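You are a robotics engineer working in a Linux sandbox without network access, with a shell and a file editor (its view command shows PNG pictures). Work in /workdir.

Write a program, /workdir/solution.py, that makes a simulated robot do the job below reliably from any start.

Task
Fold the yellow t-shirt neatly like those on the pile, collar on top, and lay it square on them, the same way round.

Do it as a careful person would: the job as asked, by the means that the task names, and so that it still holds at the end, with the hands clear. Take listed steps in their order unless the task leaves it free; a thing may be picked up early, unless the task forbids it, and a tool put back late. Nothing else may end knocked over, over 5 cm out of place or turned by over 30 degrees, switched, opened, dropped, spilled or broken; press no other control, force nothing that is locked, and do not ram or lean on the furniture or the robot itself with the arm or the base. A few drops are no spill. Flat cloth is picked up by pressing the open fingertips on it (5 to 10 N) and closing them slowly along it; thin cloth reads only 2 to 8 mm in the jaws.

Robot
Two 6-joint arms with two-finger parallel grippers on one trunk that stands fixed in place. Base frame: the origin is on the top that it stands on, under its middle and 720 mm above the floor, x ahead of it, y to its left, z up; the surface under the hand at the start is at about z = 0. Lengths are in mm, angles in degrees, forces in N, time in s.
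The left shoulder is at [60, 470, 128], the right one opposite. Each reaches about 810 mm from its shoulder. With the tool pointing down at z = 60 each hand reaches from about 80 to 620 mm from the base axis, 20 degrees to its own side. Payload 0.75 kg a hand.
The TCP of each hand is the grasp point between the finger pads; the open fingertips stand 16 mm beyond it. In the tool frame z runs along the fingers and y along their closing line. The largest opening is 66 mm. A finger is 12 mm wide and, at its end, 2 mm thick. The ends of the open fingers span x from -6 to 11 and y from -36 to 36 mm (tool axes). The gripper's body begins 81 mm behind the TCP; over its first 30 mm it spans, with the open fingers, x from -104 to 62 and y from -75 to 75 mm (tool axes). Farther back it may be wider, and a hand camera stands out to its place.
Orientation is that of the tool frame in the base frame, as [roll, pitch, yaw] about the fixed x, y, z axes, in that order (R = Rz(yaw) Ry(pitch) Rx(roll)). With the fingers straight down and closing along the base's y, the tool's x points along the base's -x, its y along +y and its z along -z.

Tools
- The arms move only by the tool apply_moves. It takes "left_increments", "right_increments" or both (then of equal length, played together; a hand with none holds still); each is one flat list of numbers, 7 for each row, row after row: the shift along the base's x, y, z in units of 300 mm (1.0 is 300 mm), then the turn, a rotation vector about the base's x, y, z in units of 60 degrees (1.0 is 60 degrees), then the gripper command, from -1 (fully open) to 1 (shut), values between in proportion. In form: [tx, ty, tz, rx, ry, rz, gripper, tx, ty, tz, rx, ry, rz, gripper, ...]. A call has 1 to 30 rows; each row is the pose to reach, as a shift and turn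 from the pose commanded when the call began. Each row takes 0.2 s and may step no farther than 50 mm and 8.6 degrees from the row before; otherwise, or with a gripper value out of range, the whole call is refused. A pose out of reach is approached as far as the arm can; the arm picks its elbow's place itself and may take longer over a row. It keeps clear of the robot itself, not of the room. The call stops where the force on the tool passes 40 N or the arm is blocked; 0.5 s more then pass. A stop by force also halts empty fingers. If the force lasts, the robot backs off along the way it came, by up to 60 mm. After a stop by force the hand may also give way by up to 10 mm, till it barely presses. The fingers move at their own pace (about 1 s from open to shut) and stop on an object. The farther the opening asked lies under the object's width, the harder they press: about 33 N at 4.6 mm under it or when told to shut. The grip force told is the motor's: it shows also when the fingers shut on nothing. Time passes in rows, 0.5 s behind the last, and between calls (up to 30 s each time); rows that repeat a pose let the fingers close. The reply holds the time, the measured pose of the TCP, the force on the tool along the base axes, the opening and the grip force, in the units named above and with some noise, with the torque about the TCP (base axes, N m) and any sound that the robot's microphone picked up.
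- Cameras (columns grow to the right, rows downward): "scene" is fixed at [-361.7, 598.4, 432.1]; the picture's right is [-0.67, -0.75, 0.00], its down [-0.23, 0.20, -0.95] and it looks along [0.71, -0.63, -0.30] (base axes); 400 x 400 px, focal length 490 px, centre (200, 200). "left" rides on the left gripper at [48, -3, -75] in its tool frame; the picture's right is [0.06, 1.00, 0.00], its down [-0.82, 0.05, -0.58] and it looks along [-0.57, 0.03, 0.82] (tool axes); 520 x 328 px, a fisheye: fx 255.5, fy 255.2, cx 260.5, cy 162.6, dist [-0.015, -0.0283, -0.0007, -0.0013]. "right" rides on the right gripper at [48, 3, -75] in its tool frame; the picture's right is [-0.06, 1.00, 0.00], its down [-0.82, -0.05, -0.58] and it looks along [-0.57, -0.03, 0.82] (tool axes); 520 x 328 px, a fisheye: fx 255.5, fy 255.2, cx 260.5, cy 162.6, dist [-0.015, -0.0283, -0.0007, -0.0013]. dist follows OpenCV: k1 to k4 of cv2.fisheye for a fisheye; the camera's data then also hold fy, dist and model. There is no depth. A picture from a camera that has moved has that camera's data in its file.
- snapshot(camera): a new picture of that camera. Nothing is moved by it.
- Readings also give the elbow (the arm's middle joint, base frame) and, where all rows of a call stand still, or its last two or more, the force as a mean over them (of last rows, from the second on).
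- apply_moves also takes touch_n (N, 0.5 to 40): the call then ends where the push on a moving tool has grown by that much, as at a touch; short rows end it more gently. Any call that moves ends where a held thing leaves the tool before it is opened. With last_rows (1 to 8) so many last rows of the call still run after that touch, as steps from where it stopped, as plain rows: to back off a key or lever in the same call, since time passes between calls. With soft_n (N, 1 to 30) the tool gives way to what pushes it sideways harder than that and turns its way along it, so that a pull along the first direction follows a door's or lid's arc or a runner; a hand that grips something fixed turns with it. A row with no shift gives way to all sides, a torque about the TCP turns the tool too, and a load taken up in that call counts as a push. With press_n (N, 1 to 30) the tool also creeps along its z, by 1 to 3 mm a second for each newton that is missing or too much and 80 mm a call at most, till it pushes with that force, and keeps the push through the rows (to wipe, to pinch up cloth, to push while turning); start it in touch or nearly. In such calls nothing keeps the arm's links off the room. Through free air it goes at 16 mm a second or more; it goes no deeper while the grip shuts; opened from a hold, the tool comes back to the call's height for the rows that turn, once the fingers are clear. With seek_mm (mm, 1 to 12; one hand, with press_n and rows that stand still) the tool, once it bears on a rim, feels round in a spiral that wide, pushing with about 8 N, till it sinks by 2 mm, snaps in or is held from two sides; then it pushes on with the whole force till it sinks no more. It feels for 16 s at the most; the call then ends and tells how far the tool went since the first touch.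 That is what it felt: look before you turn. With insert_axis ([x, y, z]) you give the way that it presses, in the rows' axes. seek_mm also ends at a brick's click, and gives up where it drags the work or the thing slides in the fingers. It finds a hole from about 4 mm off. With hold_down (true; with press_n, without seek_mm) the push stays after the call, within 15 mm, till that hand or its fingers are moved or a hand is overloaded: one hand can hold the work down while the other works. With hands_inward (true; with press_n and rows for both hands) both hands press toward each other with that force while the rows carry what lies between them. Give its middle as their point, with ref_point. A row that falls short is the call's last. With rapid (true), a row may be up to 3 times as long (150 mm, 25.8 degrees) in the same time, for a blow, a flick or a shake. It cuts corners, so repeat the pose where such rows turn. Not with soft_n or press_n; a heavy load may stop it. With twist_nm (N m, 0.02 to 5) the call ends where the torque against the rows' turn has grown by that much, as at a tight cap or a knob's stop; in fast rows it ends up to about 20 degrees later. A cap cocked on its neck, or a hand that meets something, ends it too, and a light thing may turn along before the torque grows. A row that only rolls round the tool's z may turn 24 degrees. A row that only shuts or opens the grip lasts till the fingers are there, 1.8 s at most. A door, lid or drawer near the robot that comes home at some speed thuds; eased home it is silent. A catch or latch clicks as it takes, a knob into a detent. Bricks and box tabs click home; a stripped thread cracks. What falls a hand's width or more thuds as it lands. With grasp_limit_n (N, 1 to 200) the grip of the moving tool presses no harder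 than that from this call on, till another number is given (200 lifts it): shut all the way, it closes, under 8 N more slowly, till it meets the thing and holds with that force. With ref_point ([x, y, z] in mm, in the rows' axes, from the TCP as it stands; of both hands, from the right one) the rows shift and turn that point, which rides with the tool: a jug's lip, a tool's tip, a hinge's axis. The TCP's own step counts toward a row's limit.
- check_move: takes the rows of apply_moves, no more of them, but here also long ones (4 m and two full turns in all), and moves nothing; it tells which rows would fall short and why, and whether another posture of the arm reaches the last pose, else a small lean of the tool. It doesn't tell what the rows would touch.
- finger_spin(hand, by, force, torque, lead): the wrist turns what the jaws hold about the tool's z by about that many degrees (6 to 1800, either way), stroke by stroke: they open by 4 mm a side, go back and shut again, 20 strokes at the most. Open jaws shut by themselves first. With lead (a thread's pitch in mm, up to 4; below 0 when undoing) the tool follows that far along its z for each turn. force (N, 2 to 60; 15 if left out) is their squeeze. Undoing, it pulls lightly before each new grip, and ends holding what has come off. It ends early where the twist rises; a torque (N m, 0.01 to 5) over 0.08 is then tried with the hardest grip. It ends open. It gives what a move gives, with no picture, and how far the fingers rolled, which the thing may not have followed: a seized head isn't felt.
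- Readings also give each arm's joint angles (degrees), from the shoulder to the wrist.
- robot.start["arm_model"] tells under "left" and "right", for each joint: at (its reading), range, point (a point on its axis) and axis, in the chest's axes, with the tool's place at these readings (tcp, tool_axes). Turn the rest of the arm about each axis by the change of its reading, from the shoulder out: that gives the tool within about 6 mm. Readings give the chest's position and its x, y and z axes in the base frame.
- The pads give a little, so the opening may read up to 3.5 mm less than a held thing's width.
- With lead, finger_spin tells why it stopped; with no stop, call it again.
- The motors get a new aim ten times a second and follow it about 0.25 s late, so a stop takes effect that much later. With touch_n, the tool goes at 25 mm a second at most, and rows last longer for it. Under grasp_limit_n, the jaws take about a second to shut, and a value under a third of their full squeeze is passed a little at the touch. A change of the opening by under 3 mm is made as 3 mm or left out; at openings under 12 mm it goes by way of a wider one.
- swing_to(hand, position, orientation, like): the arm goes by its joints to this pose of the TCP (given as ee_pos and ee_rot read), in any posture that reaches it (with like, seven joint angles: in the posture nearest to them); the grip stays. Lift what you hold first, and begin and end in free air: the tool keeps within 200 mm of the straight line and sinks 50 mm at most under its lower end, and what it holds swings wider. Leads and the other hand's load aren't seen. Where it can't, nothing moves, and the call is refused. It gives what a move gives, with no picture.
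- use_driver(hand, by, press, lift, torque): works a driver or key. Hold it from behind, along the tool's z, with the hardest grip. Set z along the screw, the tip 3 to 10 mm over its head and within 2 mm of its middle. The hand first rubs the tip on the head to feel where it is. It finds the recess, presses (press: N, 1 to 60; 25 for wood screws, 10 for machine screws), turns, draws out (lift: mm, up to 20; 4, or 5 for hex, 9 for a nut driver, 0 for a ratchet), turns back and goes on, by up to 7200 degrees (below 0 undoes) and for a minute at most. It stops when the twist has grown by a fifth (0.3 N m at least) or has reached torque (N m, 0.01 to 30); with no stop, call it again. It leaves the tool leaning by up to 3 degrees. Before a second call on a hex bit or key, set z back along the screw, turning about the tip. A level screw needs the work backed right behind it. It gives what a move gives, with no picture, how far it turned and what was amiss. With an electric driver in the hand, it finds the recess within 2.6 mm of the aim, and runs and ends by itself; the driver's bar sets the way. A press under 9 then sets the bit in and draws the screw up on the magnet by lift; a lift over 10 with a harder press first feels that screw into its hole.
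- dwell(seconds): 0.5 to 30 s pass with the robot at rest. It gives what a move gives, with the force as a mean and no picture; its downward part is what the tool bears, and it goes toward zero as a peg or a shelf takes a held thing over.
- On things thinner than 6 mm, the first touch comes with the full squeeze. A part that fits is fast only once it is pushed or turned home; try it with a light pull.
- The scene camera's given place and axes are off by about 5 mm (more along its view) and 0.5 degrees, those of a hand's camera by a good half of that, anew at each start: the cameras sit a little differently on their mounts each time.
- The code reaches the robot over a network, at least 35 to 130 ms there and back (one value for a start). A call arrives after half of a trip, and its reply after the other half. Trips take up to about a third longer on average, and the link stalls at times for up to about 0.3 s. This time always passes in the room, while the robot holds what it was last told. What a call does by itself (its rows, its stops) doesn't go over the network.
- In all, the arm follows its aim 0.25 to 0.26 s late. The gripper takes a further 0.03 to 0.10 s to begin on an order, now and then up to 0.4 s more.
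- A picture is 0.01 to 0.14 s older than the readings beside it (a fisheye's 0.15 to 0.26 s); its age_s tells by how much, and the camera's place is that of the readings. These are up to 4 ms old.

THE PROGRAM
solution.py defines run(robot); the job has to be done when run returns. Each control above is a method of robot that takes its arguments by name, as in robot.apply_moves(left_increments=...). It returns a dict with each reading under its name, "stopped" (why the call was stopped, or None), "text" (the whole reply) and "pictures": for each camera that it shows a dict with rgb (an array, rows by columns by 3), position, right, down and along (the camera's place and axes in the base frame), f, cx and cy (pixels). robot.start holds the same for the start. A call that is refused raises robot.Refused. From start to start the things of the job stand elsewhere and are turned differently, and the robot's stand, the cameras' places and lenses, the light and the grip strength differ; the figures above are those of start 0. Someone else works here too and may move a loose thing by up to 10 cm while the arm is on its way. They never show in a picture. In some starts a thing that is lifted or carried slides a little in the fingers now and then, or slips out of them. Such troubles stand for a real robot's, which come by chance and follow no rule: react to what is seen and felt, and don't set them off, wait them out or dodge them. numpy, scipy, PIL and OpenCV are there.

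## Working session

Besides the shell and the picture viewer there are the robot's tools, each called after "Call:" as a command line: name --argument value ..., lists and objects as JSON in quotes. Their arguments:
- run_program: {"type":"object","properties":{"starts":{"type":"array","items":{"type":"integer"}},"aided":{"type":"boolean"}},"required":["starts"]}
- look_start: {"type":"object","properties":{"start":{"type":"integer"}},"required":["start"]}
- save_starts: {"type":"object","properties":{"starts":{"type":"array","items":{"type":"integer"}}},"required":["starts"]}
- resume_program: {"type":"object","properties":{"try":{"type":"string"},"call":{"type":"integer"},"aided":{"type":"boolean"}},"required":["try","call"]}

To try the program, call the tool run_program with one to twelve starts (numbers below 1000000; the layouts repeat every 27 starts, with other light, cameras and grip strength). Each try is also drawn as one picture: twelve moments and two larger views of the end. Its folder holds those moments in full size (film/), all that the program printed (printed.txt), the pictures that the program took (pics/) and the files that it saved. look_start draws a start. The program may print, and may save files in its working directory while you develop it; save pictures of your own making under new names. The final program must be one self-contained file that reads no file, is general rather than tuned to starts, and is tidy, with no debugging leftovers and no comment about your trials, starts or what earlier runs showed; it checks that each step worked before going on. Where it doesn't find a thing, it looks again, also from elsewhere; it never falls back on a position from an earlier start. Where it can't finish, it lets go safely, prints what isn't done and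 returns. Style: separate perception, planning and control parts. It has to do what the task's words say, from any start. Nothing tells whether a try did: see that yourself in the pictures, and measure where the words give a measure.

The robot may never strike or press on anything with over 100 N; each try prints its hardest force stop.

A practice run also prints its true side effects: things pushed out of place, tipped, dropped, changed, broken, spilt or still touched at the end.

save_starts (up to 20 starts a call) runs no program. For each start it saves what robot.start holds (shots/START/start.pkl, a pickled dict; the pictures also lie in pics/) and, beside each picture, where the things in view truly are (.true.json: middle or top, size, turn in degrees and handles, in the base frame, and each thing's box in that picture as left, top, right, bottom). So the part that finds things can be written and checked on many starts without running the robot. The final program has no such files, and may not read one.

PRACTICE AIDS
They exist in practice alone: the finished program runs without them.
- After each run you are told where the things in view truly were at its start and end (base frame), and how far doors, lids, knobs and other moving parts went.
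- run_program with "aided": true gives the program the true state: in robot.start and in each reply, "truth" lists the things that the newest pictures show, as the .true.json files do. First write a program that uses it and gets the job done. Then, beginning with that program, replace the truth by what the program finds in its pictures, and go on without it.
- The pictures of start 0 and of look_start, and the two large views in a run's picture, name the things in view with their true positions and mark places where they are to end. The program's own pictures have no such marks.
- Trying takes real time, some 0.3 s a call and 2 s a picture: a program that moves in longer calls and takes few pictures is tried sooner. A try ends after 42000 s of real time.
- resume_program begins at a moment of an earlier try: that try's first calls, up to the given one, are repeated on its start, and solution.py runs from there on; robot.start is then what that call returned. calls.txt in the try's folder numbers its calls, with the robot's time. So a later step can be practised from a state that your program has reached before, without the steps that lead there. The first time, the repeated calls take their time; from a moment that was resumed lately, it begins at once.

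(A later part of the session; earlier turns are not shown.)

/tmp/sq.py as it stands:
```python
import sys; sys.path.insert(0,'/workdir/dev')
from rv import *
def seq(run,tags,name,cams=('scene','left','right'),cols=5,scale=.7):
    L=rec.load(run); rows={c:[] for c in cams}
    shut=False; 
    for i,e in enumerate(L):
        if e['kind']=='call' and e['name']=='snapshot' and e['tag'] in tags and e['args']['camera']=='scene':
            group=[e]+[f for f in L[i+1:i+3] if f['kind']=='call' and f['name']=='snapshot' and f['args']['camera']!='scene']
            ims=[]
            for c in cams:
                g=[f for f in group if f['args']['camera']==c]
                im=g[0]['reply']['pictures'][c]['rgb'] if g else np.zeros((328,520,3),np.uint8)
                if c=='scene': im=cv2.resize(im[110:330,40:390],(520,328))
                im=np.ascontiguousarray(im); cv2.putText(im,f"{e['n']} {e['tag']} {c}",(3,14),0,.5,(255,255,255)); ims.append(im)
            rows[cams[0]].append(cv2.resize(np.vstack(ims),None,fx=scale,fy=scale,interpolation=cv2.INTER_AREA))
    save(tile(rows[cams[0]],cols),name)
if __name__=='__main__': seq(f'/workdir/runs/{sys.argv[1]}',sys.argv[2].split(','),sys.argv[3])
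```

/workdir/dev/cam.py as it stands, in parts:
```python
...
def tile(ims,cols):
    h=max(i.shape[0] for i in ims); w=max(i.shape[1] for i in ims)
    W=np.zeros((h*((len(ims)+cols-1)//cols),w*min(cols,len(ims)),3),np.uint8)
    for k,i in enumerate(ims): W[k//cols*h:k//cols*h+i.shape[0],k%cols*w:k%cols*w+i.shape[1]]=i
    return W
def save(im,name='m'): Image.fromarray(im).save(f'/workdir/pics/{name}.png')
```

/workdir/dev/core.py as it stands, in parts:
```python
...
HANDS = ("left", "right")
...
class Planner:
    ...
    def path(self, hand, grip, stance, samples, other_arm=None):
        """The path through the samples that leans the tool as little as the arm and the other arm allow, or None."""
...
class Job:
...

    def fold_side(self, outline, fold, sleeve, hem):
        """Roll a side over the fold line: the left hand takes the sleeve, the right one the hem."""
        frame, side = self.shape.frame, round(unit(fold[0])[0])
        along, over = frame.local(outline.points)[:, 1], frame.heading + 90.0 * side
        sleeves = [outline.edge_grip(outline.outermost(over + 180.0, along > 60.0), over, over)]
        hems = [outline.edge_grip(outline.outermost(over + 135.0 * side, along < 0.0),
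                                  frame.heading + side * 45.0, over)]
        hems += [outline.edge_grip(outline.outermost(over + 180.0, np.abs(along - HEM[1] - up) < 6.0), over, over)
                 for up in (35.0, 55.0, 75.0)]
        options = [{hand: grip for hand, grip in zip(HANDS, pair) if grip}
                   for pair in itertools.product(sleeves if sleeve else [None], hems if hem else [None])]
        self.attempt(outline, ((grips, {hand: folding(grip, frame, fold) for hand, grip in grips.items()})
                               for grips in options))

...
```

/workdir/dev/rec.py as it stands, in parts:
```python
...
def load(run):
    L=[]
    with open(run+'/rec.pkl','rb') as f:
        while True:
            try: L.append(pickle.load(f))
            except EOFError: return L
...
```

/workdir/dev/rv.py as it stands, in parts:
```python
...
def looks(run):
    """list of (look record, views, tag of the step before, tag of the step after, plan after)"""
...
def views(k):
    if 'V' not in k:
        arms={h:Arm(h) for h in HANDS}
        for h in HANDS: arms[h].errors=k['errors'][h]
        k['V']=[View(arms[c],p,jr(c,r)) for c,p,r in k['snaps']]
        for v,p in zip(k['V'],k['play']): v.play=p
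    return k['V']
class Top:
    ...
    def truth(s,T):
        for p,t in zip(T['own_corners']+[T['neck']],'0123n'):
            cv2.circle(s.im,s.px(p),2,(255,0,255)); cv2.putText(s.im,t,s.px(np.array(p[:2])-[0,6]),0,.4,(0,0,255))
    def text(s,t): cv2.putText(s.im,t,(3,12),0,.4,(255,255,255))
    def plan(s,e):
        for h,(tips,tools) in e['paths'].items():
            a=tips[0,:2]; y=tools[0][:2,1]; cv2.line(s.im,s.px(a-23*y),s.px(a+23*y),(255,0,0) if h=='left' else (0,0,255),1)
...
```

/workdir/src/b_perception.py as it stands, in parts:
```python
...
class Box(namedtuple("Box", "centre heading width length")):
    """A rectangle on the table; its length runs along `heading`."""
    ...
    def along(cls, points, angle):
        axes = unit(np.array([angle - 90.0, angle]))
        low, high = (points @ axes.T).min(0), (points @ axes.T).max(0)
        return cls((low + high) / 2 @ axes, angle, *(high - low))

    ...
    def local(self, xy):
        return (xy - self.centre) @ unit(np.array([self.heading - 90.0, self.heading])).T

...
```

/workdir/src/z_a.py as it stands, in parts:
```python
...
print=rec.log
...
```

Call:
resume_program --try "020_start10" --call 180 --aided true

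```text
start 10: the program ran to its end; ended at 348 s after 98 calls; force stops 0; side effects: none; picture: runs/021_start10/film.png
truly, at the start (base frame, mm): yellow t-shirt middle [192.0, 25.0, 22.0], its own corners (two of the hem, then the upper outer ends) [[137.0, 24.0, 3.0], [199.0, 29.0, 2.0], [198.0, -45.0, 1.0], [199.0, 148.0, 2.0]], the middle of its top edge [249.0, 39.0, 2.0], 22% lying open; folded t-shirt middle [78.0, -207.0, 31.0], turned -73.0 degrees
truly, at the end (base frame, mm): yellow t-shirt middle [29.0, -225.0, 64.0], its own corners (two of the hem, then the upper outer ends) [[104.0, -122.0, 43.0], [25.0, -117.0, 25.0], [34.0, -271.0, 74.0], [54.0, -231.0, 43.0]], the middle of its top edge [72.0, -270.0, 48.0], 23% lying open; folded t-shirt middle [78.0, -207.0, 31.0], turned -73.0 degrees; folded t-shirt middle [80.0, -211.0, 10.0], turned -75.0 degrees
```

Call:
resume_program --try "020_start22" --call 202 --aided true

```text
start 22: the program ran to its end; ended at 370 s after 99 calls; force stops 0; side effects: child tee is still touched; picture: runs/022_start22/film.png
truly, at the start (base frame, mm): yellow t-shirt middle [108.0, 158.0, 22.0], its own corners (two of the hem, then the upper outer ends) [[61.0, 128.0, 3.0], [111.0, 164.0, 2.0], [149.0, 101.0, 1.0], [49.0, 266.0, 1.0]], the middle of its top edge [149.0, 199.0, 2.0], 22% lying open; folded t-shirt middle [70.0, -258.0, 31.0], turned -99.0 degrees; folded t-shirt middle [67.0, -271.0, 10.0], turned -101.0 degrees
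truly, at the end (base frame, mm): yellow t-shirt middle [13.0, -266.0, 61.0], its own corners (two of the hem, then the upper outer ends) [[130.0, -229.0, 43.0], [108.0, -183.0, 48.0], [-5.0, -350.0, 13.0], [4.0, -346.0, 46.0]], the middle of its top edge [42.0, -296.0, 78.0], 23% lying open; folded t-shirt middle [70.0, -258.0, 31.0], turned -99.0 degrees; folded t-shirt middle [67.0, -271.0, 10.0], turned -101.0 degrees
truly, parts that move: spice box lid flap turns from 90 (shut) to 0 (open) degrees: 0 at the start, 0 to 0 on the way, 0 at the end; spice box lid turns from 90 (shut) to 0 (open) degrees: 0 at the start, 0 to 0 on the way, 0 at the end; spice box left lid wing turns from 90 (shut) to 0 (open) degrees: 0 at the start, 0 to 0 on the way, 0 at the end; spice box back wall turns from 90 (shut) to 0 (open) degrees: -0 at the start, -0 to -0 on the way, -0 at the end
```

```bash
cd /workdir/dev; ls -l --time-style=full-iso ../runs/021_start10/{log.txt,film.png} ../runs/022_start22/{log.txt,film.png} | cut -c30-; cut -c1-170 ../runs/021_start10/log.txt ../runs/022_start22/log.txt; python3 /tmp/sq.py 021_start10 fold_half,lay_on_pile a
```

```text
805 1970-01-01 00:00:00.000000000 +0000 ../runs/021_start10/film.png
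970 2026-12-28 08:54:36.195395252 +0000 ../runs/021_start10/log.txt
757 1970-01-01 00:00:00.000000000 +0000 ../runs/022_start22/film.png
981 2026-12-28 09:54:54.715547875 +0000 ../runs/022_start22/log.txt
resumed /workdir/runs/020_start10 180
pile [  81.9 -207.3   17.8  180.7  220.8] 38.0 placement (array([376.,  84.]), np.float64(117.5))
STEP fold_half call 11 real 52
VARIANT half (10.0, 50.0, 0.0)
 strip [377.1  80.4 113.8 173.3 432.5]
  shift [3.8 2.6]
  shift [-0.3 -2.3]
  [16] t=263.3 real 20 l [357.8 298.8  20. ] F[-0.3 -0.1  8.4] w45.4 r [227.2 216.8  14.3] F[1.1 0.3 1.5] w45.6 
  [17] t=264.5 real 26 l [365.5 285.6  20.1] F[-4.7  3.6 12.8] w4.2 r [239.5 208.   12.5] F[1.2 9.3 3.8] w3.0 
  [21] t=265.7 real 24 l [365.9 285.2  20.1] F[-4.8  4.7 13.9] w4.2 r [239.6 207.9  12.5] F[0.7 8.8 4.4] w3.0 
  [25] t=268.2 real 49 l [357.8 290.8 224.4] F[ 0.  -1.3 -3.1] w4.2 r [232.9 204.8 199.2] F[-1.2 -2.  -2.7] w3.0 
  [29] t=271.4 real 68 l [455.4  83.8  30.6] F[-5.2  4.5  1.1] w4.2 r [326.    0.5  31.6] F[0.8 0.2 1.7] w3.0 
  [33] t=274.1 real 51 l [476.1  41.   70.9] F[ 0.5 -1.  -2. ] w46.1 r [343.  -47.9  80.5] F[-0.2 -0.7 -2.3] w45.8 
STEP lay_on_pile call 46 real 439
VARIANT stack (12.0, 0.0, 0.0)
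 packet [376.6  66.1 -67.7 194.5 221.7]
  shift [ 3.8 -2.1]
  shift [-4.3 -2.3]
  [51] t=306.4 real 30 l [480.6  31.   19.6] F[ 0.6 -0.6  2. ] w46.1 r [302.7  -5.5  18.3] F[-0.8 -2.7  7.7] w45.4 
  [52] t=308.2 real 64 l [481.7  47.   17.6] F[ 4.2 -4.5  5.8] w4.2 r [296.5  11.7  18.1] F[-0.8 -3.5  8.8] w3.8 
  [56] t=309.6 real 28 l [481.6  47.1  17.6] F[ 3.2 -4.2  4.8] w4.2 r [296.5  11.8  18.2] F[-0.6 -3.7  8.8] w3.8 
  [60] t=314.4 real 103 l [ -12.1 -141.6  217.4] F[ 1.3  9.1 -2.6] w3.8 r [ -27.2 -325.8  240.1] F[-0.5  2.1  1.3] w3.4 
  [64] t=316.4 real 39 l [  45.9 -122.1  124. ] F[-0.9 -7.7  0.1] w3.8 r [  33.9 -306.4  156.4] F[-0.4  0.5  2.3] w3.4 
  [68] t=318.6 real 43 l [124.3 -93.4  59.5] F[ 0.1 -0.3  1.6] w3.8 r [ 114.4 -283.1   71.3] F[-1.5  0.5  2.8] w3.4 
  [72] t=320.8 real 43 l [126.2 -90.3 105.5] F[ 0.   0.2 -3.5] w45.6 r [ 115.  -284.5  129.9] F[-0.5  0.8 -1.8] w45.6 
on the pile: [  0.7 -16.4] [-90.2 200.7 211.9   0.2]
resumed /workdir/runs/020_start22 202
pile [  73.4 -259.    -6.8  178.6  218.5] 41.0 placement (array([376.,  84.]), np.float64(117.5))
STEP fold_half call 11 real 64
VARIANT half (10.0, 0.0, 0.0)
 strip [376.1  74.  116.8 154.  430.8]
  shift [1.6 1.5]
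  shift [-1.7  4.3]
  [16] t=287.4 real 24 l [340.6 278.   20.1] F[-1.1  0.3 10.8] w45.4 r [240.4 216.5  16.4] F[-1.5 -5.2  5.1] w46.0 
  [17] t=288.6 real 28 l [349.1 263.2  19.8] F[-5.1  4.5 15.4] w3.2 r [254.4 210.4  16.2] F[2.  9.4 5.9] w2.8 
  [21] t=289.5 real 21 l [349.2 263.   19.8] F[-4.2  3.9 13.7] w3.2 r [254.3 210.1  16.3] F[1.4 9.3 6.7] w2.8 
  [25] t=291.7 real 47 l [341.4 270.7 223.3] F[ 0.9 -1.3 -3.1] w2.4 r [240.3 205.1 193.9] F[-0.2 -1.6 -2.7] w2.4 
  [29] t=294.9 real 78 l [449.5  61.7  28.9] F[-5.9  6.2  0.4] w2.4 r [344.2  -7.5  30. ] F[0.9 1.4 2.4] w2.4 
  [33] t=297.6 real 62 l [450.5  61.1  86.9] F[-4.4  5.7 -0.9] w45.6 r [341.5 -12.3  77.5] F[-1.2  0.2 -3.2] w45.6 
STEP lay_on_pile call 46 real 478
VARIANT stack (20.0, 0.0, 0.0)
 packet [361.   70.7 -55.3 167.4 219. ]
  shift [-3.  -3.1]
  shift [-3.3 -2.3]
  [51] t=328.5 real 27 l [458.2  31.7  23. ] F[ 3.5 -3.9 10. ] w46.0 r [319.4   3.3  21.2] F[ 0.5 -0.1  5. ] w45.4 
  [52] t=329.7 real 37 l [450.5  44.2  23.3] F[ 5.  -6.   8.3] w7.0 r [314.1  17.6  20.3] F[-0.4 -4.6  6.5] w4.2 
  [56] t=330.8 real 18 l [450.4  44.3  23.3] F[ 4.7 -5.9  7.7] w7.0 r [314.1  17.9  20.3] F[-1.1 -5.2  6.6] w3.8 
  [60] t=334.7 real 75 l [  -3.1 -179.7  218.7] F[ 0.5  9.6 -3.3] w3.2 r [ -74.6 -318.   235.2] F[-0.5  2.3  1.1] w3.6 
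  [64] t=336.3 real 35 l [  49.1 -185.7  147.1] F[-0.7  8.9 -2.3] w3.2 r [ -26.  -324.   161.6] F[-2.3  1.9  1.3] w3.6 
  [68] t=338.2 real 43 l [ 131.9 -197.4   67.8] F[-0.9  1.5  1.6] w3.2 r [  60.6 -328.9   79.1] F[-0.9  0.9  2.8] w3.6 
  [72] t=340.2 real 49 l [ 140.8 -195.6  129.2] F[-0.6 10.4 -1.9] w45.8 r [  61.4 -333.1  139.4] F[-1.   0.1 -2.6] w46.2 
on the pile: [  4.2 -34.9] [-108.6  184.9  245.8    0.5]
```

View /workdir/pics/a.png

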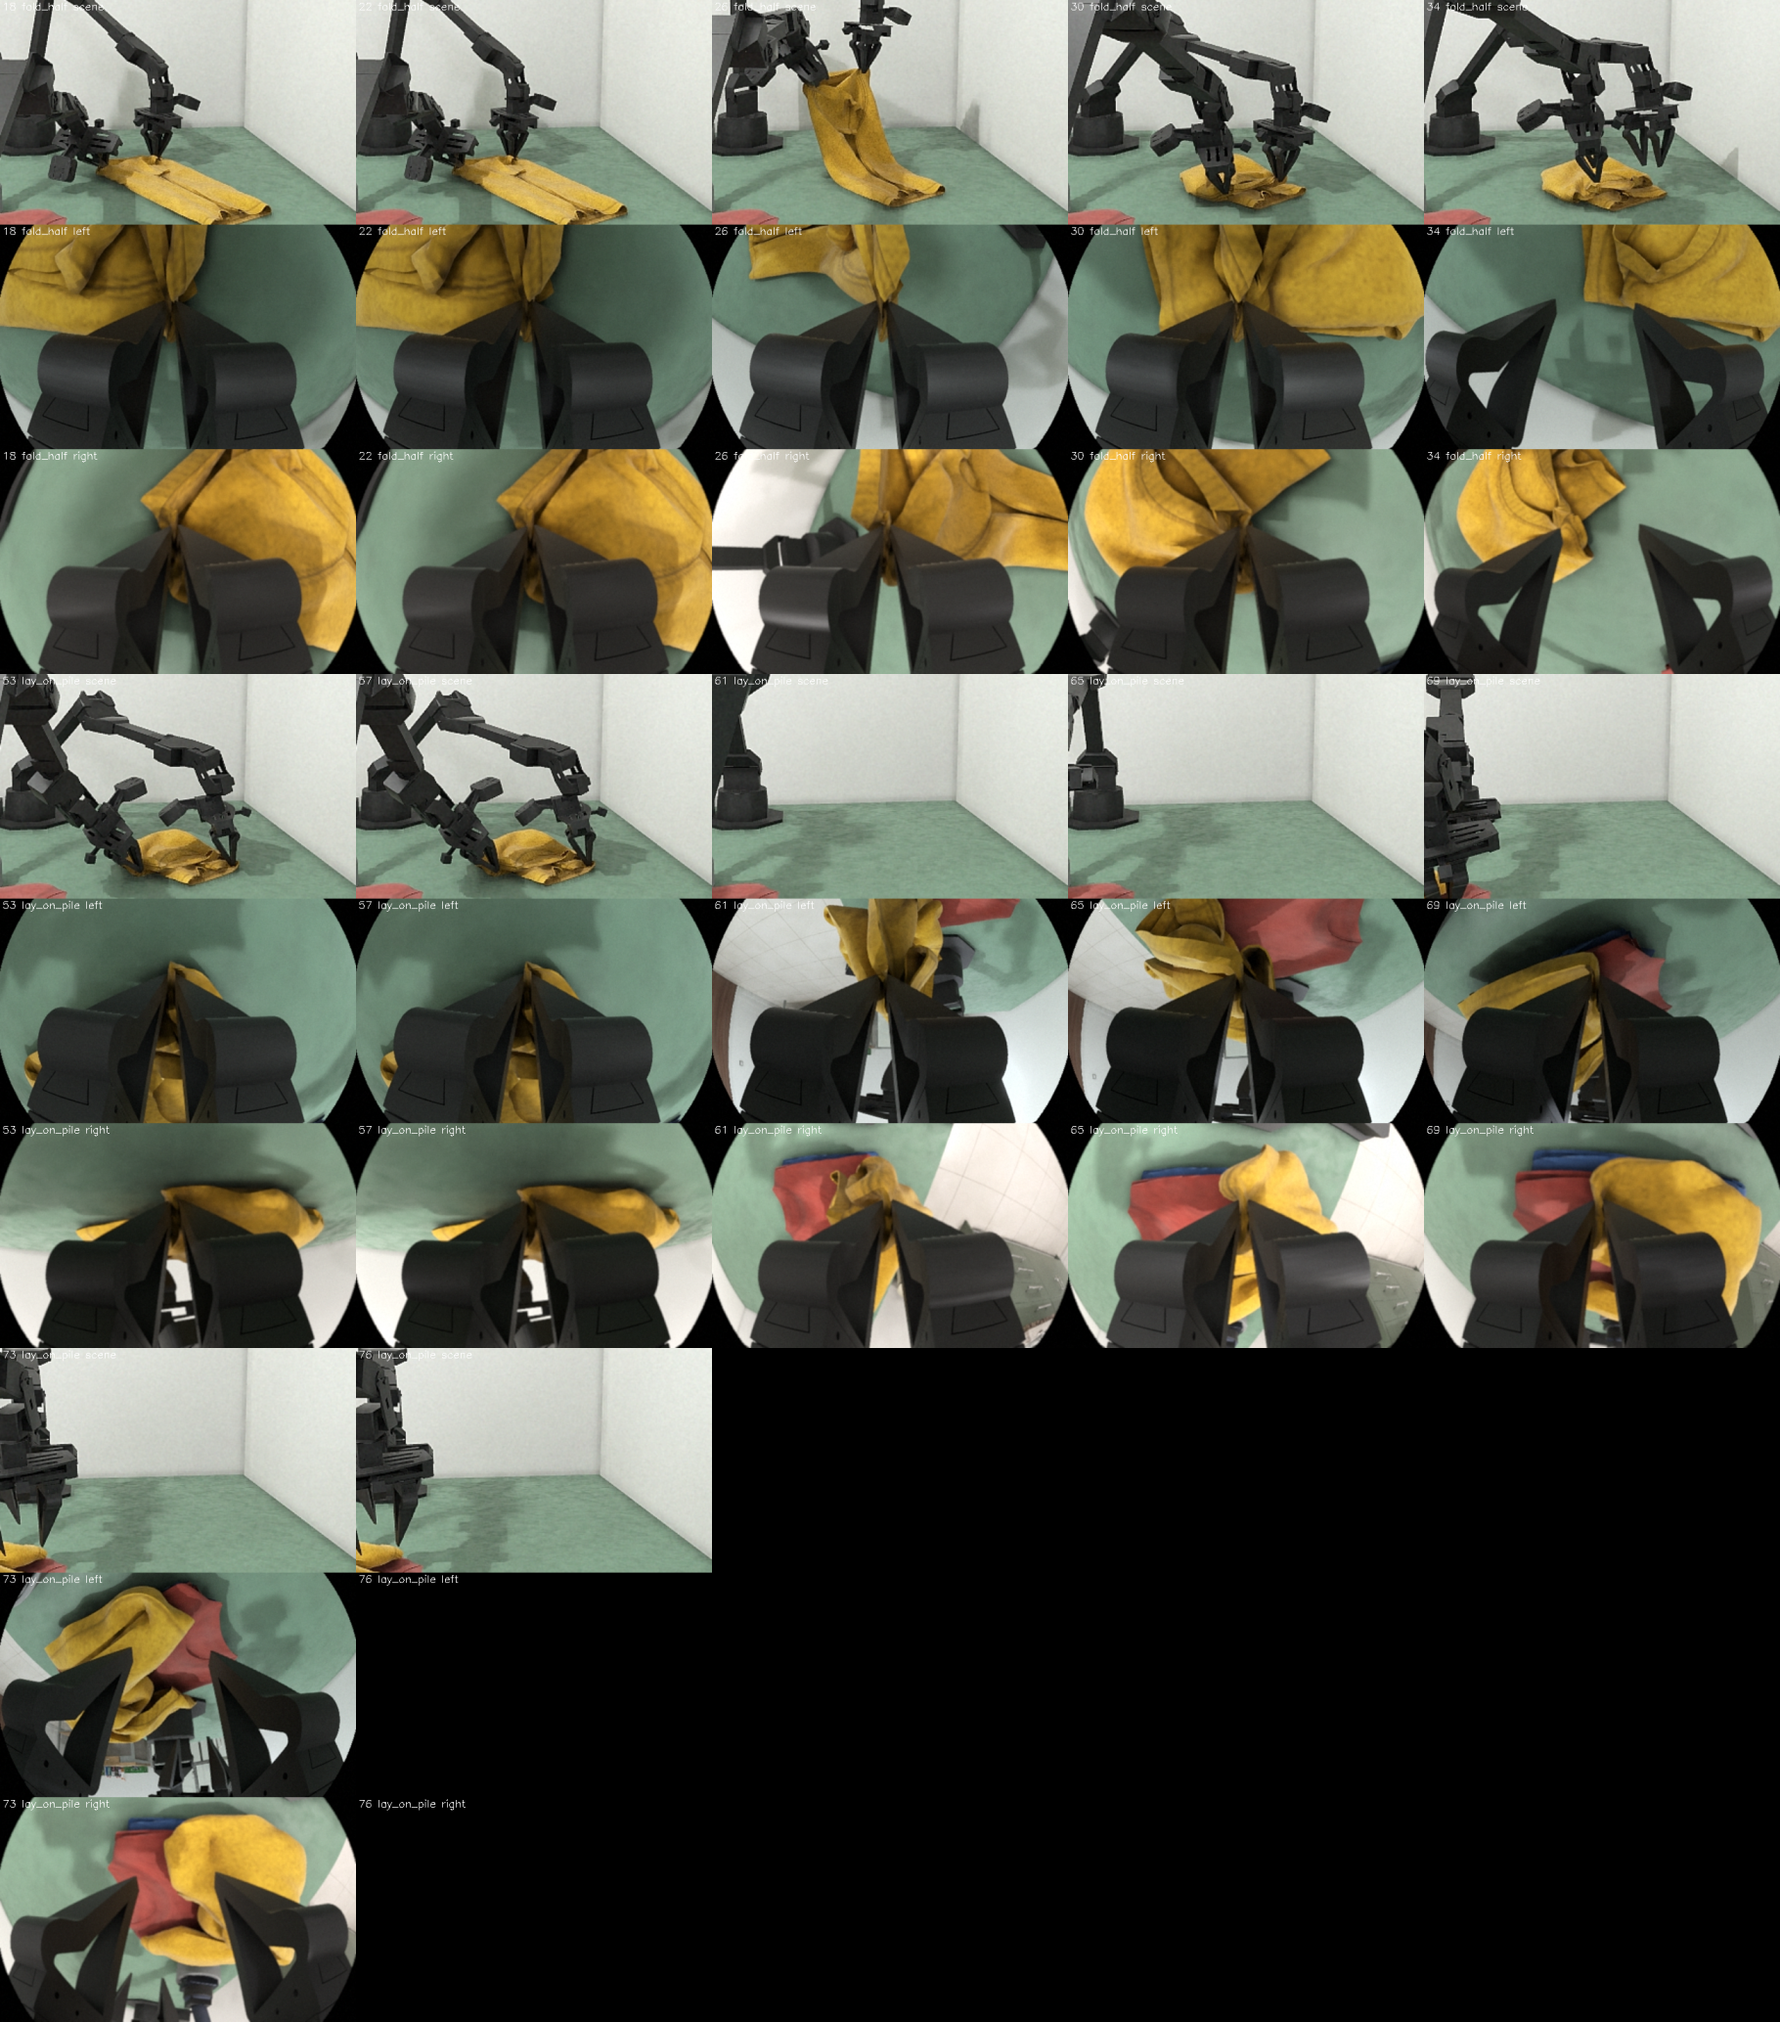

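```bash
cd /workdir/dev && cat > /tmp/m3.py <<'E'
import sys; sys.path.insert(0,'/workdir/dev')
from rv import *
ims=[]
for run in sys.argv[1:]:
    r=f'/workdir/runs/{run}'; K=looks(r); L=rec.load(r)
    for k in K:
        if k['before'] not in('fold_half','lay_on_pile'): continue
        c=k['points'].mean(0); t=Top(views(k),k['height'],x=(c[0]-160,c[0]+160),y=(c[1]-160,c[1]+160),res=.8,power=3); t.im=t.im[:400,:400].copy(); t.truth(k['truth']); t.text(run)
        for e in k['plans']: t.plan(e)
        ims.append(t.im)
    k=[k for k in K if k['plans'] and k['plans'][-1]['tag']=='fold_half'][-1]; B=Box.along(k['points'],k['shape'][0][1]); p=k['plans'][-1]
    print(run,'half length',round(B.length/2),'tips',[B.local(p['paths'][h][0][[0,p['rests'][1],p['rests'][-2]],:2]).round().ravel() for h in HANDS]); last=None
    for e in L:
        if e['kind']=='call' and e['n']>=k['n']-1 and e['tag'] in('','fold_half','fold_side'):
            for T in e['reply'].get('truth') or []:
                if T['name'][0]=='y':
                    P=np.array(T['own_corners']+[T['neck']]); Q=np.c_[B.local(P[:,:2]),P[:,2]].round()
                    if last is None or np.abs(Q-last).max()>4: print('  ',e['n'],*[n+str(q).replace('.','') for n,q in zip('hhssn',Q)]); last=Q
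save(tile(ims,4),'a')
E
python3 /tmp/m3.py 021_start10 022_start22
```

```text
021_start10 half length 216 tips [array([ 67., 173.,  67., 183.,  65., -51.]), array([-57., 171., -67., 179., -68., -51.])]
   10 h[   3 -195   10] h[ -26 -199   16] s[ 33 141  31] s[-61 142  21] n[-10 220   2]
   16 h[   3 -195   10] h[ -26 -199   16] s[ 33 141  31] s[-63 145  15] n[ -8 219   4]
   17 h[   5 -191   10] h[ -21 -195   17] s[ 34 147  30] s[-65 152  13] n[ -3 200  15]
   25 h[ 17 -74  11] h[-10 -80  16] s[ 16 146 150] s[-64 173 165] n[-13 197 216]
   29 h[ 19 -86   7] h[ -3 -91  17] s[-29  28   8] s[-54  -8  17] n[ -9 -37  28]
   33 h[ 18 -96   7] h[  -5 -100   17] s[-22  23   8] s[-50 -11  20] n[ -6 -75  22]
022_start22 half length 216 tips [array([ 51., 182.,  51., 192.,  63., -49.]), array([-53., 181., -63., 188., -51., -54.])]
   10 h[   2 -188    8] h[ -30 -197   18] s[ 49 128  25] s[-46 147  13] n[ -9 209   2]
   17 h[  -2 -177    8] h[ -34 -188   18] s[ 49 137  24] s[-45 153   9] n[ -5 212  10]
   25 h[ -1 -64   8] h[-32 -76  18] s[ 22 144 153] s[-65 192 149] n[-31 198 203]
   29 h[  5 -79   8] h[-23 -97  18] s[-6 61 33] s[-57 -23  25] n[-10 -51  26]
   33 h[  8 -75   8] h[-13 -99  18] s[-7 68 33] s[-57 -16  32] n[ -5 -47  29]
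```

View /workdir/pics/a.png

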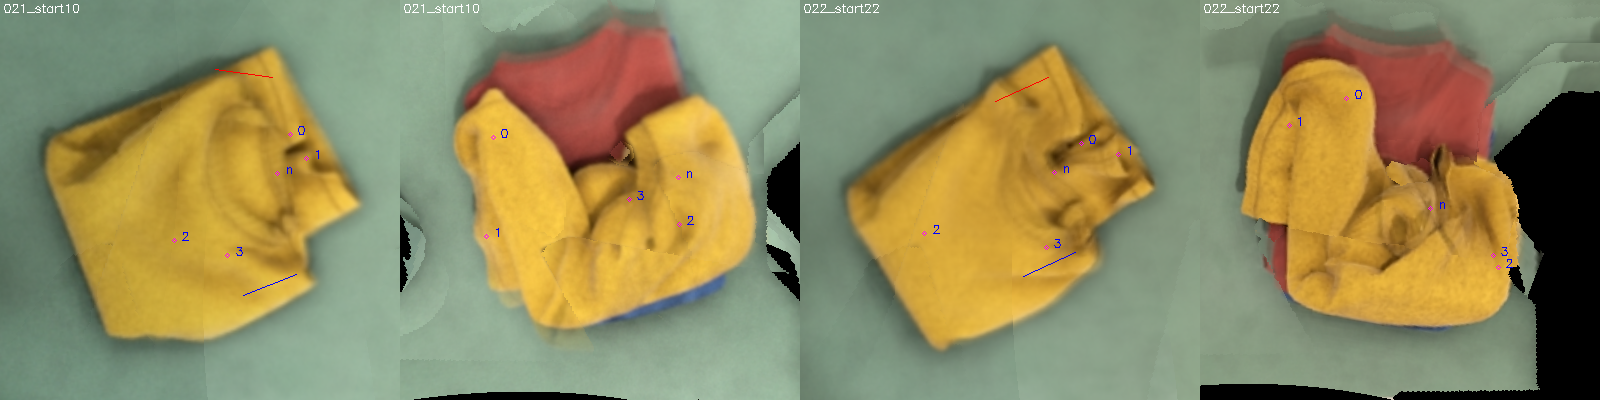

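```bash
cd /workdir; wc -l src/*.py; cat src/a_geometry.py
```

```text
  165 src/a_geometry.py
  396 src/b_perception.py
  113 src/c_shape.py
  365 src/d_planning.py
  195 src/e_control.py
  225 src/f_job.py
   82 src/z_a.py
 1541 total
"""Fold the yellow t-shirt like those on the pile and lay it square on them.

The shirt is drawn out of its heap, spread face down, folded at both sides and
in half, and carried to the pile. After every step the hands let go and their
cameras look at the result. Lengths are in mm and angles in degrees.
"""
import functools
import itertools
from collections import namedtuple

import cv2
import numpy as np
from scipy import ndimage
from scipy.optimize import least_squares
from scipy.spatial.transform import Rotation


class Setback(Exception):
    """A step did not work."""


class Unreachable(Setback):
    """A step cannot be done from where things lie; nothing has moved."""


# ---------------------------------------------------------------------------
# Geometry and kinematics
# ---------------------------------------------------------------------------

HANDS = ("left", "right")
SIDE = {"left": 1, "right": -1}
SHOULDER = {hand: np.array([60.0, 470.0 * SIDE[hand], 128.0]) for hand in HANDS}
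UPPER_ARM = np.array([59.5, 0.0, 300.0])
FOREARM = 300.0
WRIST_TO_TIP = 215.7
TCP_TO_TIP = 16.0
FULL_OPENING = 66.0
JOINT_LOW = np.array([-170.0, -100.0, 28.0, -160.0, 12.0, -172.0])
JOINT_HIGH = np.array([170.0, 68.0, 172.0, 160.0, 123.0, 172.0])
UP = np.array([0.0, 0.0, 1.0])

Links = namedtuple("Links", "elbow wrist tip tool roll_axis pitch_axis")


def unit(angle):
    angle = np.radians(angle)
    return np.stack([np.cos(angle), np.sin(angle)], -1)


def heading(vector):
    vector = np.asarray(vector)
    return np.degrees(np.arctan2(vector[..., 1], vector[..., 0]))


def length(vector):
    return np.linalg.norm(vector, axis=-1)


def wrap(angle):
    return (angle + 180.0) % 360.0 - 180.0


def at_height(xy, z):
    xy = np.asarray(xy, float)
    return np.concatenate([xy, np.broadcast_to(z, xy.shape[:-1])[..., None]], -1)


def rotation(vector):
    vector = np.asarray(vector, float)
    matrices = Rotation.from_rotvec(vector.reshape(-1, 3), degrees=True).as_matrix()
    return matrices.reshape(vector.shape + (3,))


def rotation_between(start, end):
    turn = end @ np.swapaxes(start, -1, -2)
    vectors = Rotation.from_matrix(turn.reshape(-1, 3, 3)).as_rotvec(degrees=True)
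    return vectors.reshape(turn.shape[:-1])


def rot_y(angle):
    return rotation(np.multiply.outer(angle, [0.0, 1.0, 0.0]))


def rot_z(angle):
    return rotation(np.multiply.outer(angle, UP))


def tool_axes(yaw, lean):
    """Fingers down and closing across `yaw`, then tipped along the 2-vector `lean`."""
    return rotation(np.cross(at_height(lean, 0.0), UP)) @ rot_z(yaw) @ rot_y(180.0)


def outward(hand, points):
    """Heading from the hand's shoulder to the points."""
    return heading(np.asarray(points)[..., :2] - SHOULDER[hand][:2])


def resample(corners, spacing):
    """Evenly spaced points along a closed polygon."""
    ring = np.vstack([corners, corners[:1]])
    way = np.r_[0.0, np.cumsum(length(np.diff(ring, axis=0)))]
    steps = np.arange(0.0, way[-1], spacing)
    return np.stack([np.interp(steps, way, column) for column in ring.T], -1)


def forward(hand, joints):
    q = np.moveaxis(np.asarray(joints, float), -1, 0)
    upper = rot_z(q[0]) @ rot_y(q[1])
    fore = upper @ rot_y(q[2])
    rolled = fore @ rot_z(q[3])
    tool = rolled @ rot_y(q[4]) @ rot_z(q[5])
    elbow = SHOULDER[hand] + upper @ UPPER_ARM
    wrist = elbow + FOREARM * fore[..., 2]
    tip = wrist + WRIST_TO_TIP * tool[..., 2]
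    return Links(elbow, wrist, tip, tool, fore[..., 2], rolled[..., 1])


def inverse(hand, tip, tool):
    """Elbow-up joint angles for a fingertip pose; out of reach, the arm comes out straight."""
    wrist = tip - WRIST_TO_TIP * tool[..., 2] - SHOULDER[hand]
    upper = length(UPPER_ARM)
    cosine = (length(wrist) ** 2 - upper ** 2 - FOREARM ** 2) / (2 * upper * FOREARM)
    bend = np.arccos(np.clip(cosine, -1.0, 1.0))
    crank = np.arctan2(UPPER_ARM[0], UPPER_ARM[2])
    shoulder = np.degrees(np.arctan2(length(wrist[..., :2]), wrist[..., 2]) - crank
                          - np.arctan2(FOREARM * np.sin(bend), upper + FOREARM * np.cos(bend)))
    waist, elbow = heading(wrist), np.degrees(bend + crank)
    rest = np.swapaxes(rot_z(waist) @ rot_y(shoulder + elbow), -1, -2) @ tool
    pitch = np.degrees(np.arccos(np.clip(rest[..., 2, 2], -1.0, 1.0)))
    spin = np.degrees(np.arctan2(rest[..., 2, 1], -rest[..., 2, 0]))
    return np.stack([waist, shoulder, elbow, heading(rest[..., 2]), pitch, spin], -1)


def joint_margin(joints):
    return np.minimum(joints - JOINT_LOW, JOINT_HIGH - joints).min(-1)


class Arm:
    """Relates an arm's joint readings to where its fingertips and camera truly are."""

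    # Joint offsets, shift of the base, turn and shift of the camera on its mount.
    SPREAD = np.array([1, 1, 1, 3, 3, 3, 3, 3, 3, 0.3, 0.3, 0.3, 3, 3, 3], float)
    WRIST_DROOP = 0.5

    def __init__(self, hand):
        self.hand = hand
        self.errors = np.zeros(len(self.SPREAD))

    def droop(self, joints):
        links = forward(self.hand, joints)
        torque = np.cross(UP, links.tool[..., 2]) * self.WRIST_DROOP
        droop = np.zeros(np.shape(joints))
        droop[..., 3] = (torque * links.roll_axis).sum(-1)
        droop[..., 4] = (torque * links.pitch_axis).sum(-1)
        return droop

    def links(self, joints, errors=None):
        errors = self.errors if errors is None else errors
        links = forward(self.hand, joints + errors[..., :6] + self.droop(joints))
        return links._replace(tip=links.tip + errors[..., 6:9])

    def joints(self, tip, tool):
        joints = inverse(self.hand, tip - self.errors[6:9], tool)
        return joints - self.errors[:6] - self.droop(joints)
```

```bash
cd /workdir; cat src/f_job.py
```

```text
# ---------------------------------------------------------------------------
# The job
# ---------------------------------------------------------------------------

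STEP_LIMIT = 60
HEM_FITS, SHIRT_FITS = 7.0, 14.0
FRONT_SEAM = 0.03
TAPER = 2.0


class Job:
    """Looks at the shirt, checks the last step, and has the hands do the next."""

    HALF = (10.0, 50.0, 0.0)
    STACK = (12.0, 0.0, 0.0)

    def __init__(self, robot):
        self.room = Room()
        self.hands = Hands(robot, self.room)
        self.stage = self.survey
        self.reference = self.placement = self.shape = self.box = None
        self.held = []
        self.lays = self.tries = 0

    def enter(self, stage):
        self.stage, self.tries = stage, 0

    def require(self, condition, trouble):
        """Begin anew with spreading the shirt unless the condition holds."""
        if not condition:
            self.enter(self.spread)
            raise Setback(trouble)

    # Looking

    def survey(self):
        self.hands.bend_elbows()
        views = self.hands.views(LOOK + LOOK_AGAIN + SURVEY)
        calibrate(self.hands.arms, views)
        self.reference = table_texture(views)
        self.room.walls = find_walls(views)
        self.room.pile, self.room.pile_top = find_pile(views)
        self.placement = choose_placement(self.room, self.room.pile.width)
        self.enter(self.spread)

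    def views(self, stations):
        views = self.hands.views(stations)
        for view in views:
            register(view, self.reference)
        return views

    def look(self, height):
        views = self.views(LOOK)
        try:
            outline = Outline(views, height)
            if outline.poorly_seen < 0.02:
                return outline
        except Setback:
            pass
        return Outline(views + self.views(LOOK_AGAIN), height)

    # Moving the cloth

    def attempt(self, outline, options):
        """Carry out the first of the options, pairs of grips and ways, that the hands can reach."""
        for grips, ways in options:
            try:
                plan = self.hands.planner.carry(grips, ways)
            except Unreachable:
                continue
            self.hands.carry(plan, outline)
            return [way[-1].point for way in ways.values()]
        raise Unreachable("the hands cannot reach the shirt as it lies")

    def drag(self, outline, corners):
        """Hang the shirt from one corner and trail it out on the table."""
        self.lays = 0
        self.held = self.attempt(outline, (
            ({"left": grip}, {"left": dragging(self.room, grip, grip.inward + 180.0 + swerve, more)})
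            for grip in map(outline.grip, corners)
            for swerve in (0.0, -45.0, 45.0, -90.0, 90.0) for more in (0.0, 360.0, -360.0)))

    def lay_by_ends(self, outline, corners):
        """Hold the shirt by two corners, and lay it out away from the robot."""
        grips = dict(zip(HANDS, sorted(map(outline.grip, corners), key=lambda grip: -grip.point[1])))
        gap = min(length(grips["left"].point - grips["right"].point) + 10.0, SLEEVE_GAP)
        pile_side = max(self.room.pile.place([side * self.room.pile.width / 2, self.room.pile.length / 2])[1]
                        for side in (1, -1))
        middle = np.array([min(self.room.wall_distance(np.array([300.0, 0.0])) + 225.0, 590.0),
                           np.clip(pile_side + 185.0, 70.0, 130.0)])
        ends = {hand: middle + [0.0, SIDE[hand] * gap / 2] for hand in HANDS}
        closings = {hand: -15.0 * SIDE[hand] for hand in HANDS}
        self.lays += 1
        self.held = self.attempt(outline, ((grips, laying(self.room, grips, ends, 0.0, SLEEVE_HANG, drag, closings))
                                           for drag in (90.0, 40.0, 0.0)))

    def lay_by_hem(self, outline, shape):
        """Hold the shirt by its hem corners, and lay it in its place the other side up."""
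        axis, frame = shape.frame.heading, self.placement.frame
        grips = [outline.edge_grip(shape.corner(HEM, HEM_INWARD, side), axis + side * 45.0, axis)
                 for side in (1, -1)]
        grips = dict(zip(HANDS, sorted(grips, key=lambda grip: -grip.point[1])))
        gap = length(swept(grips["left"]) - swept(grips["right"])) + 2.0
        ends = {hand: frame.place([SIDE[hand] * gap / 2, HEM[1] + 25.0]) for hand in HANDS}
        self.attempt(outline, ((grips, laying(self.room, grips, ends, frame.heading + 180.0, HEM_HANG - 10.0, drag,
                                              flipped=1.0)) for drag in (70.0, 45.0, 20.0, -10.0)))

    def fold_side(self, outline, fold, sleeve, hem):
        """Roll a side over the fold line: the left hand takes the sleeve, the right one the hem."""
        frame, side = self.shape.frame, round(unit(fold[0])[0])
        along, over = frame.local(outline.points)[:, 1], frame.heading + 90.0 * side
        sleeves = [outline.edge_grip(outline.outermost(over + 180.0, along > 60.0), over, over)]
        hems = [outline.edge_grip(outline.outermost(over + 135.0 * side, along < 0.0),
                                  frame.heading + side * 45.0, over)]
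        hems += [outline.edge_grip(outline.outermost(over + 180.0, np.abs(along - HEM[1] - up) < 6.0), over, over)
                 for up in (35.0, 55.0, 75.0)]
        options = [{hand: grip for hand, grip in zip(HANDS, pair) if grip}
                   for pair in itertools.product(sleeves if sleeve else [None], hems if hem else [None])]
        self.attempt(outline, ((grips, {hand: folding(grip, frame, fold) for hand, grip in grips.items()})
                               for grips in options))

    def fold_half(self, outline, strip):
        """Take the strip by its shoulders and lay them on its hem."""
        depth, comb, lean = self.HALF
        grips = {hand: outline.end_grip(strip, SIDE[hand], depth, 2.0) for hand in HANDS}
        self.attempt(outline, [(grips, {hand: halving(grip, strip, comb, lean) for hand, grip in grips.items()})])
        self.box = strip._replace(heading=strip.heading - 180.0)

    def lay_on_pile(self, outline, packet):
        """Take the folded shirt by its shoulders, with the hem under them, and lay it on the pile."""
        depth, comb, lean = self.STACK
        grips = {hand: outline.end_grip(packet, -SIDE[hand], depth, 4.0) for hand in HANDS}
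        self.attempt(outline, ((grips, stacking(self.room, grips, packet, dodge, comb, lean))
                               for dodge in (0.0, 20.0, 40.0, 60.0)))

    # The stages

    def spread(self):
        """Take the next step toward a shirt that lies flat and face down in its place."""
        outline = self.look(3.0)
        held, self.held = self.held, []
        self.shape = self.placement.fitted(outline)
        frame = self.shape.frame
        if self.shape.misfit(outline) < SHIRT_FITS and abs(wrap(frame.heading - self.placement.frame.heading)) < 25.0:
            if neckline_strength(outline.views, "yellow", frame.place([0.0, COLLAR[1]]), frame.heading, 3.0) > FRONT_SEAM:
                return self.drag(outline, [outline.outermost(frame.heading + 75.0)])
            self.enter(self.fold_sides)
            return self.fold_sides(outline)
        misfit, shape = find_hem(outline)
        pair = far_pair(outline, held) if self.lays < 3 else None
        try:
            if misfit < HEM_FITS:
                return self.lay_by_hem(outline, shape)
            if pair:
                return self.lay_by_ends(outline, pair)
        except Unreachable:
            pass

        def awkwardness(corner):
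            return (corner.angle + 0.8 * abs(wrap(outward("left", outline.centre) - corner.inward))
                    + 200.0 * any(length(corner.point - point) < 100.0 for point in held))

        self.drag(outline, sorted(outline.corners(), key=awkwardness))

    def fold_sides(self, outline=None):
        """Fold in the far side and then the near one, until nothing stands out."""
        outline = outline or self.look(6.0)
        self.shape = self.shape.fitted(outline)
        points = self.shape.frame.local(outline.points)
        width = self.room.pile.width - 4.0
        offsets = [width / 2, width / 2]
        if self.shape.folds:
            offsets[1] = np.clip(width - self.shape.folds[0][1], width / 2 - 12.0, width / 2 + 12.0)
        for index, fold in enumerate(zip((-TAPER, 180.0 + TAPER), offsets)):
            beyond = beyond_fold(points, *fold)[0][:, 0]
            sleeve, hem = beyond[points[:, 1] > 0.0].max() > 25.0, beyond[points[:, 1] < -100.0].max() > 25.0
            if sleeve or hem:
                self.tries += 1
                self.require(self.tries <= 4, "the sides do not stay folded")
                self.fold_side(outline, fold, sleeve, hem)
                if index == len(self.shape.folds):
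                    self.shape = self.shape.folded_along(fold)
                return
        self.enter(self.halve)
        self.halve(outline)

    def halve(self, outline=None):
        outline = outline or self.look(8.0)
        strip = outline.long_box(self.shape.frame.heading)
        self.require(strip.length > 380.0, "the folded sides have come undone")
        self.fold_half(outline, strip)
        self.enter(self.stack)

    def stack(self):
        outline = self.look(14.0)
        packet = Box.around(outline.points, self.box.heading)
        self.require(packet.length < 260.0, "the shirt is not folded in half")
        self.lay_on_pile(outline, packet)
        self.enter(self.inspect)

    def inspect(self):
        self.look(self.room.pile_top + 14.0)
        self.stage = None

    def recover(self):
        for _ in range(3):
            try:
                return self.hands.let_go()
            except (Setback, self.hands.robot.Refused) as trouble:
                print("Setback:", trouble)


def run(robot):
    job = Job(robot)
    for _ in range(STEP_LIMIT):
        try:
            job.stage()
        except (Setback, robot.Refused) as trouble:
            print("Setback:", trouble)
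            job.recover()
        if job.stage is None:
            print("The yellow t-shirt lies folded on the pile.")
            return
    print("Not done: the yellow t-shirt does not lie neatly folded on the pile.")
```

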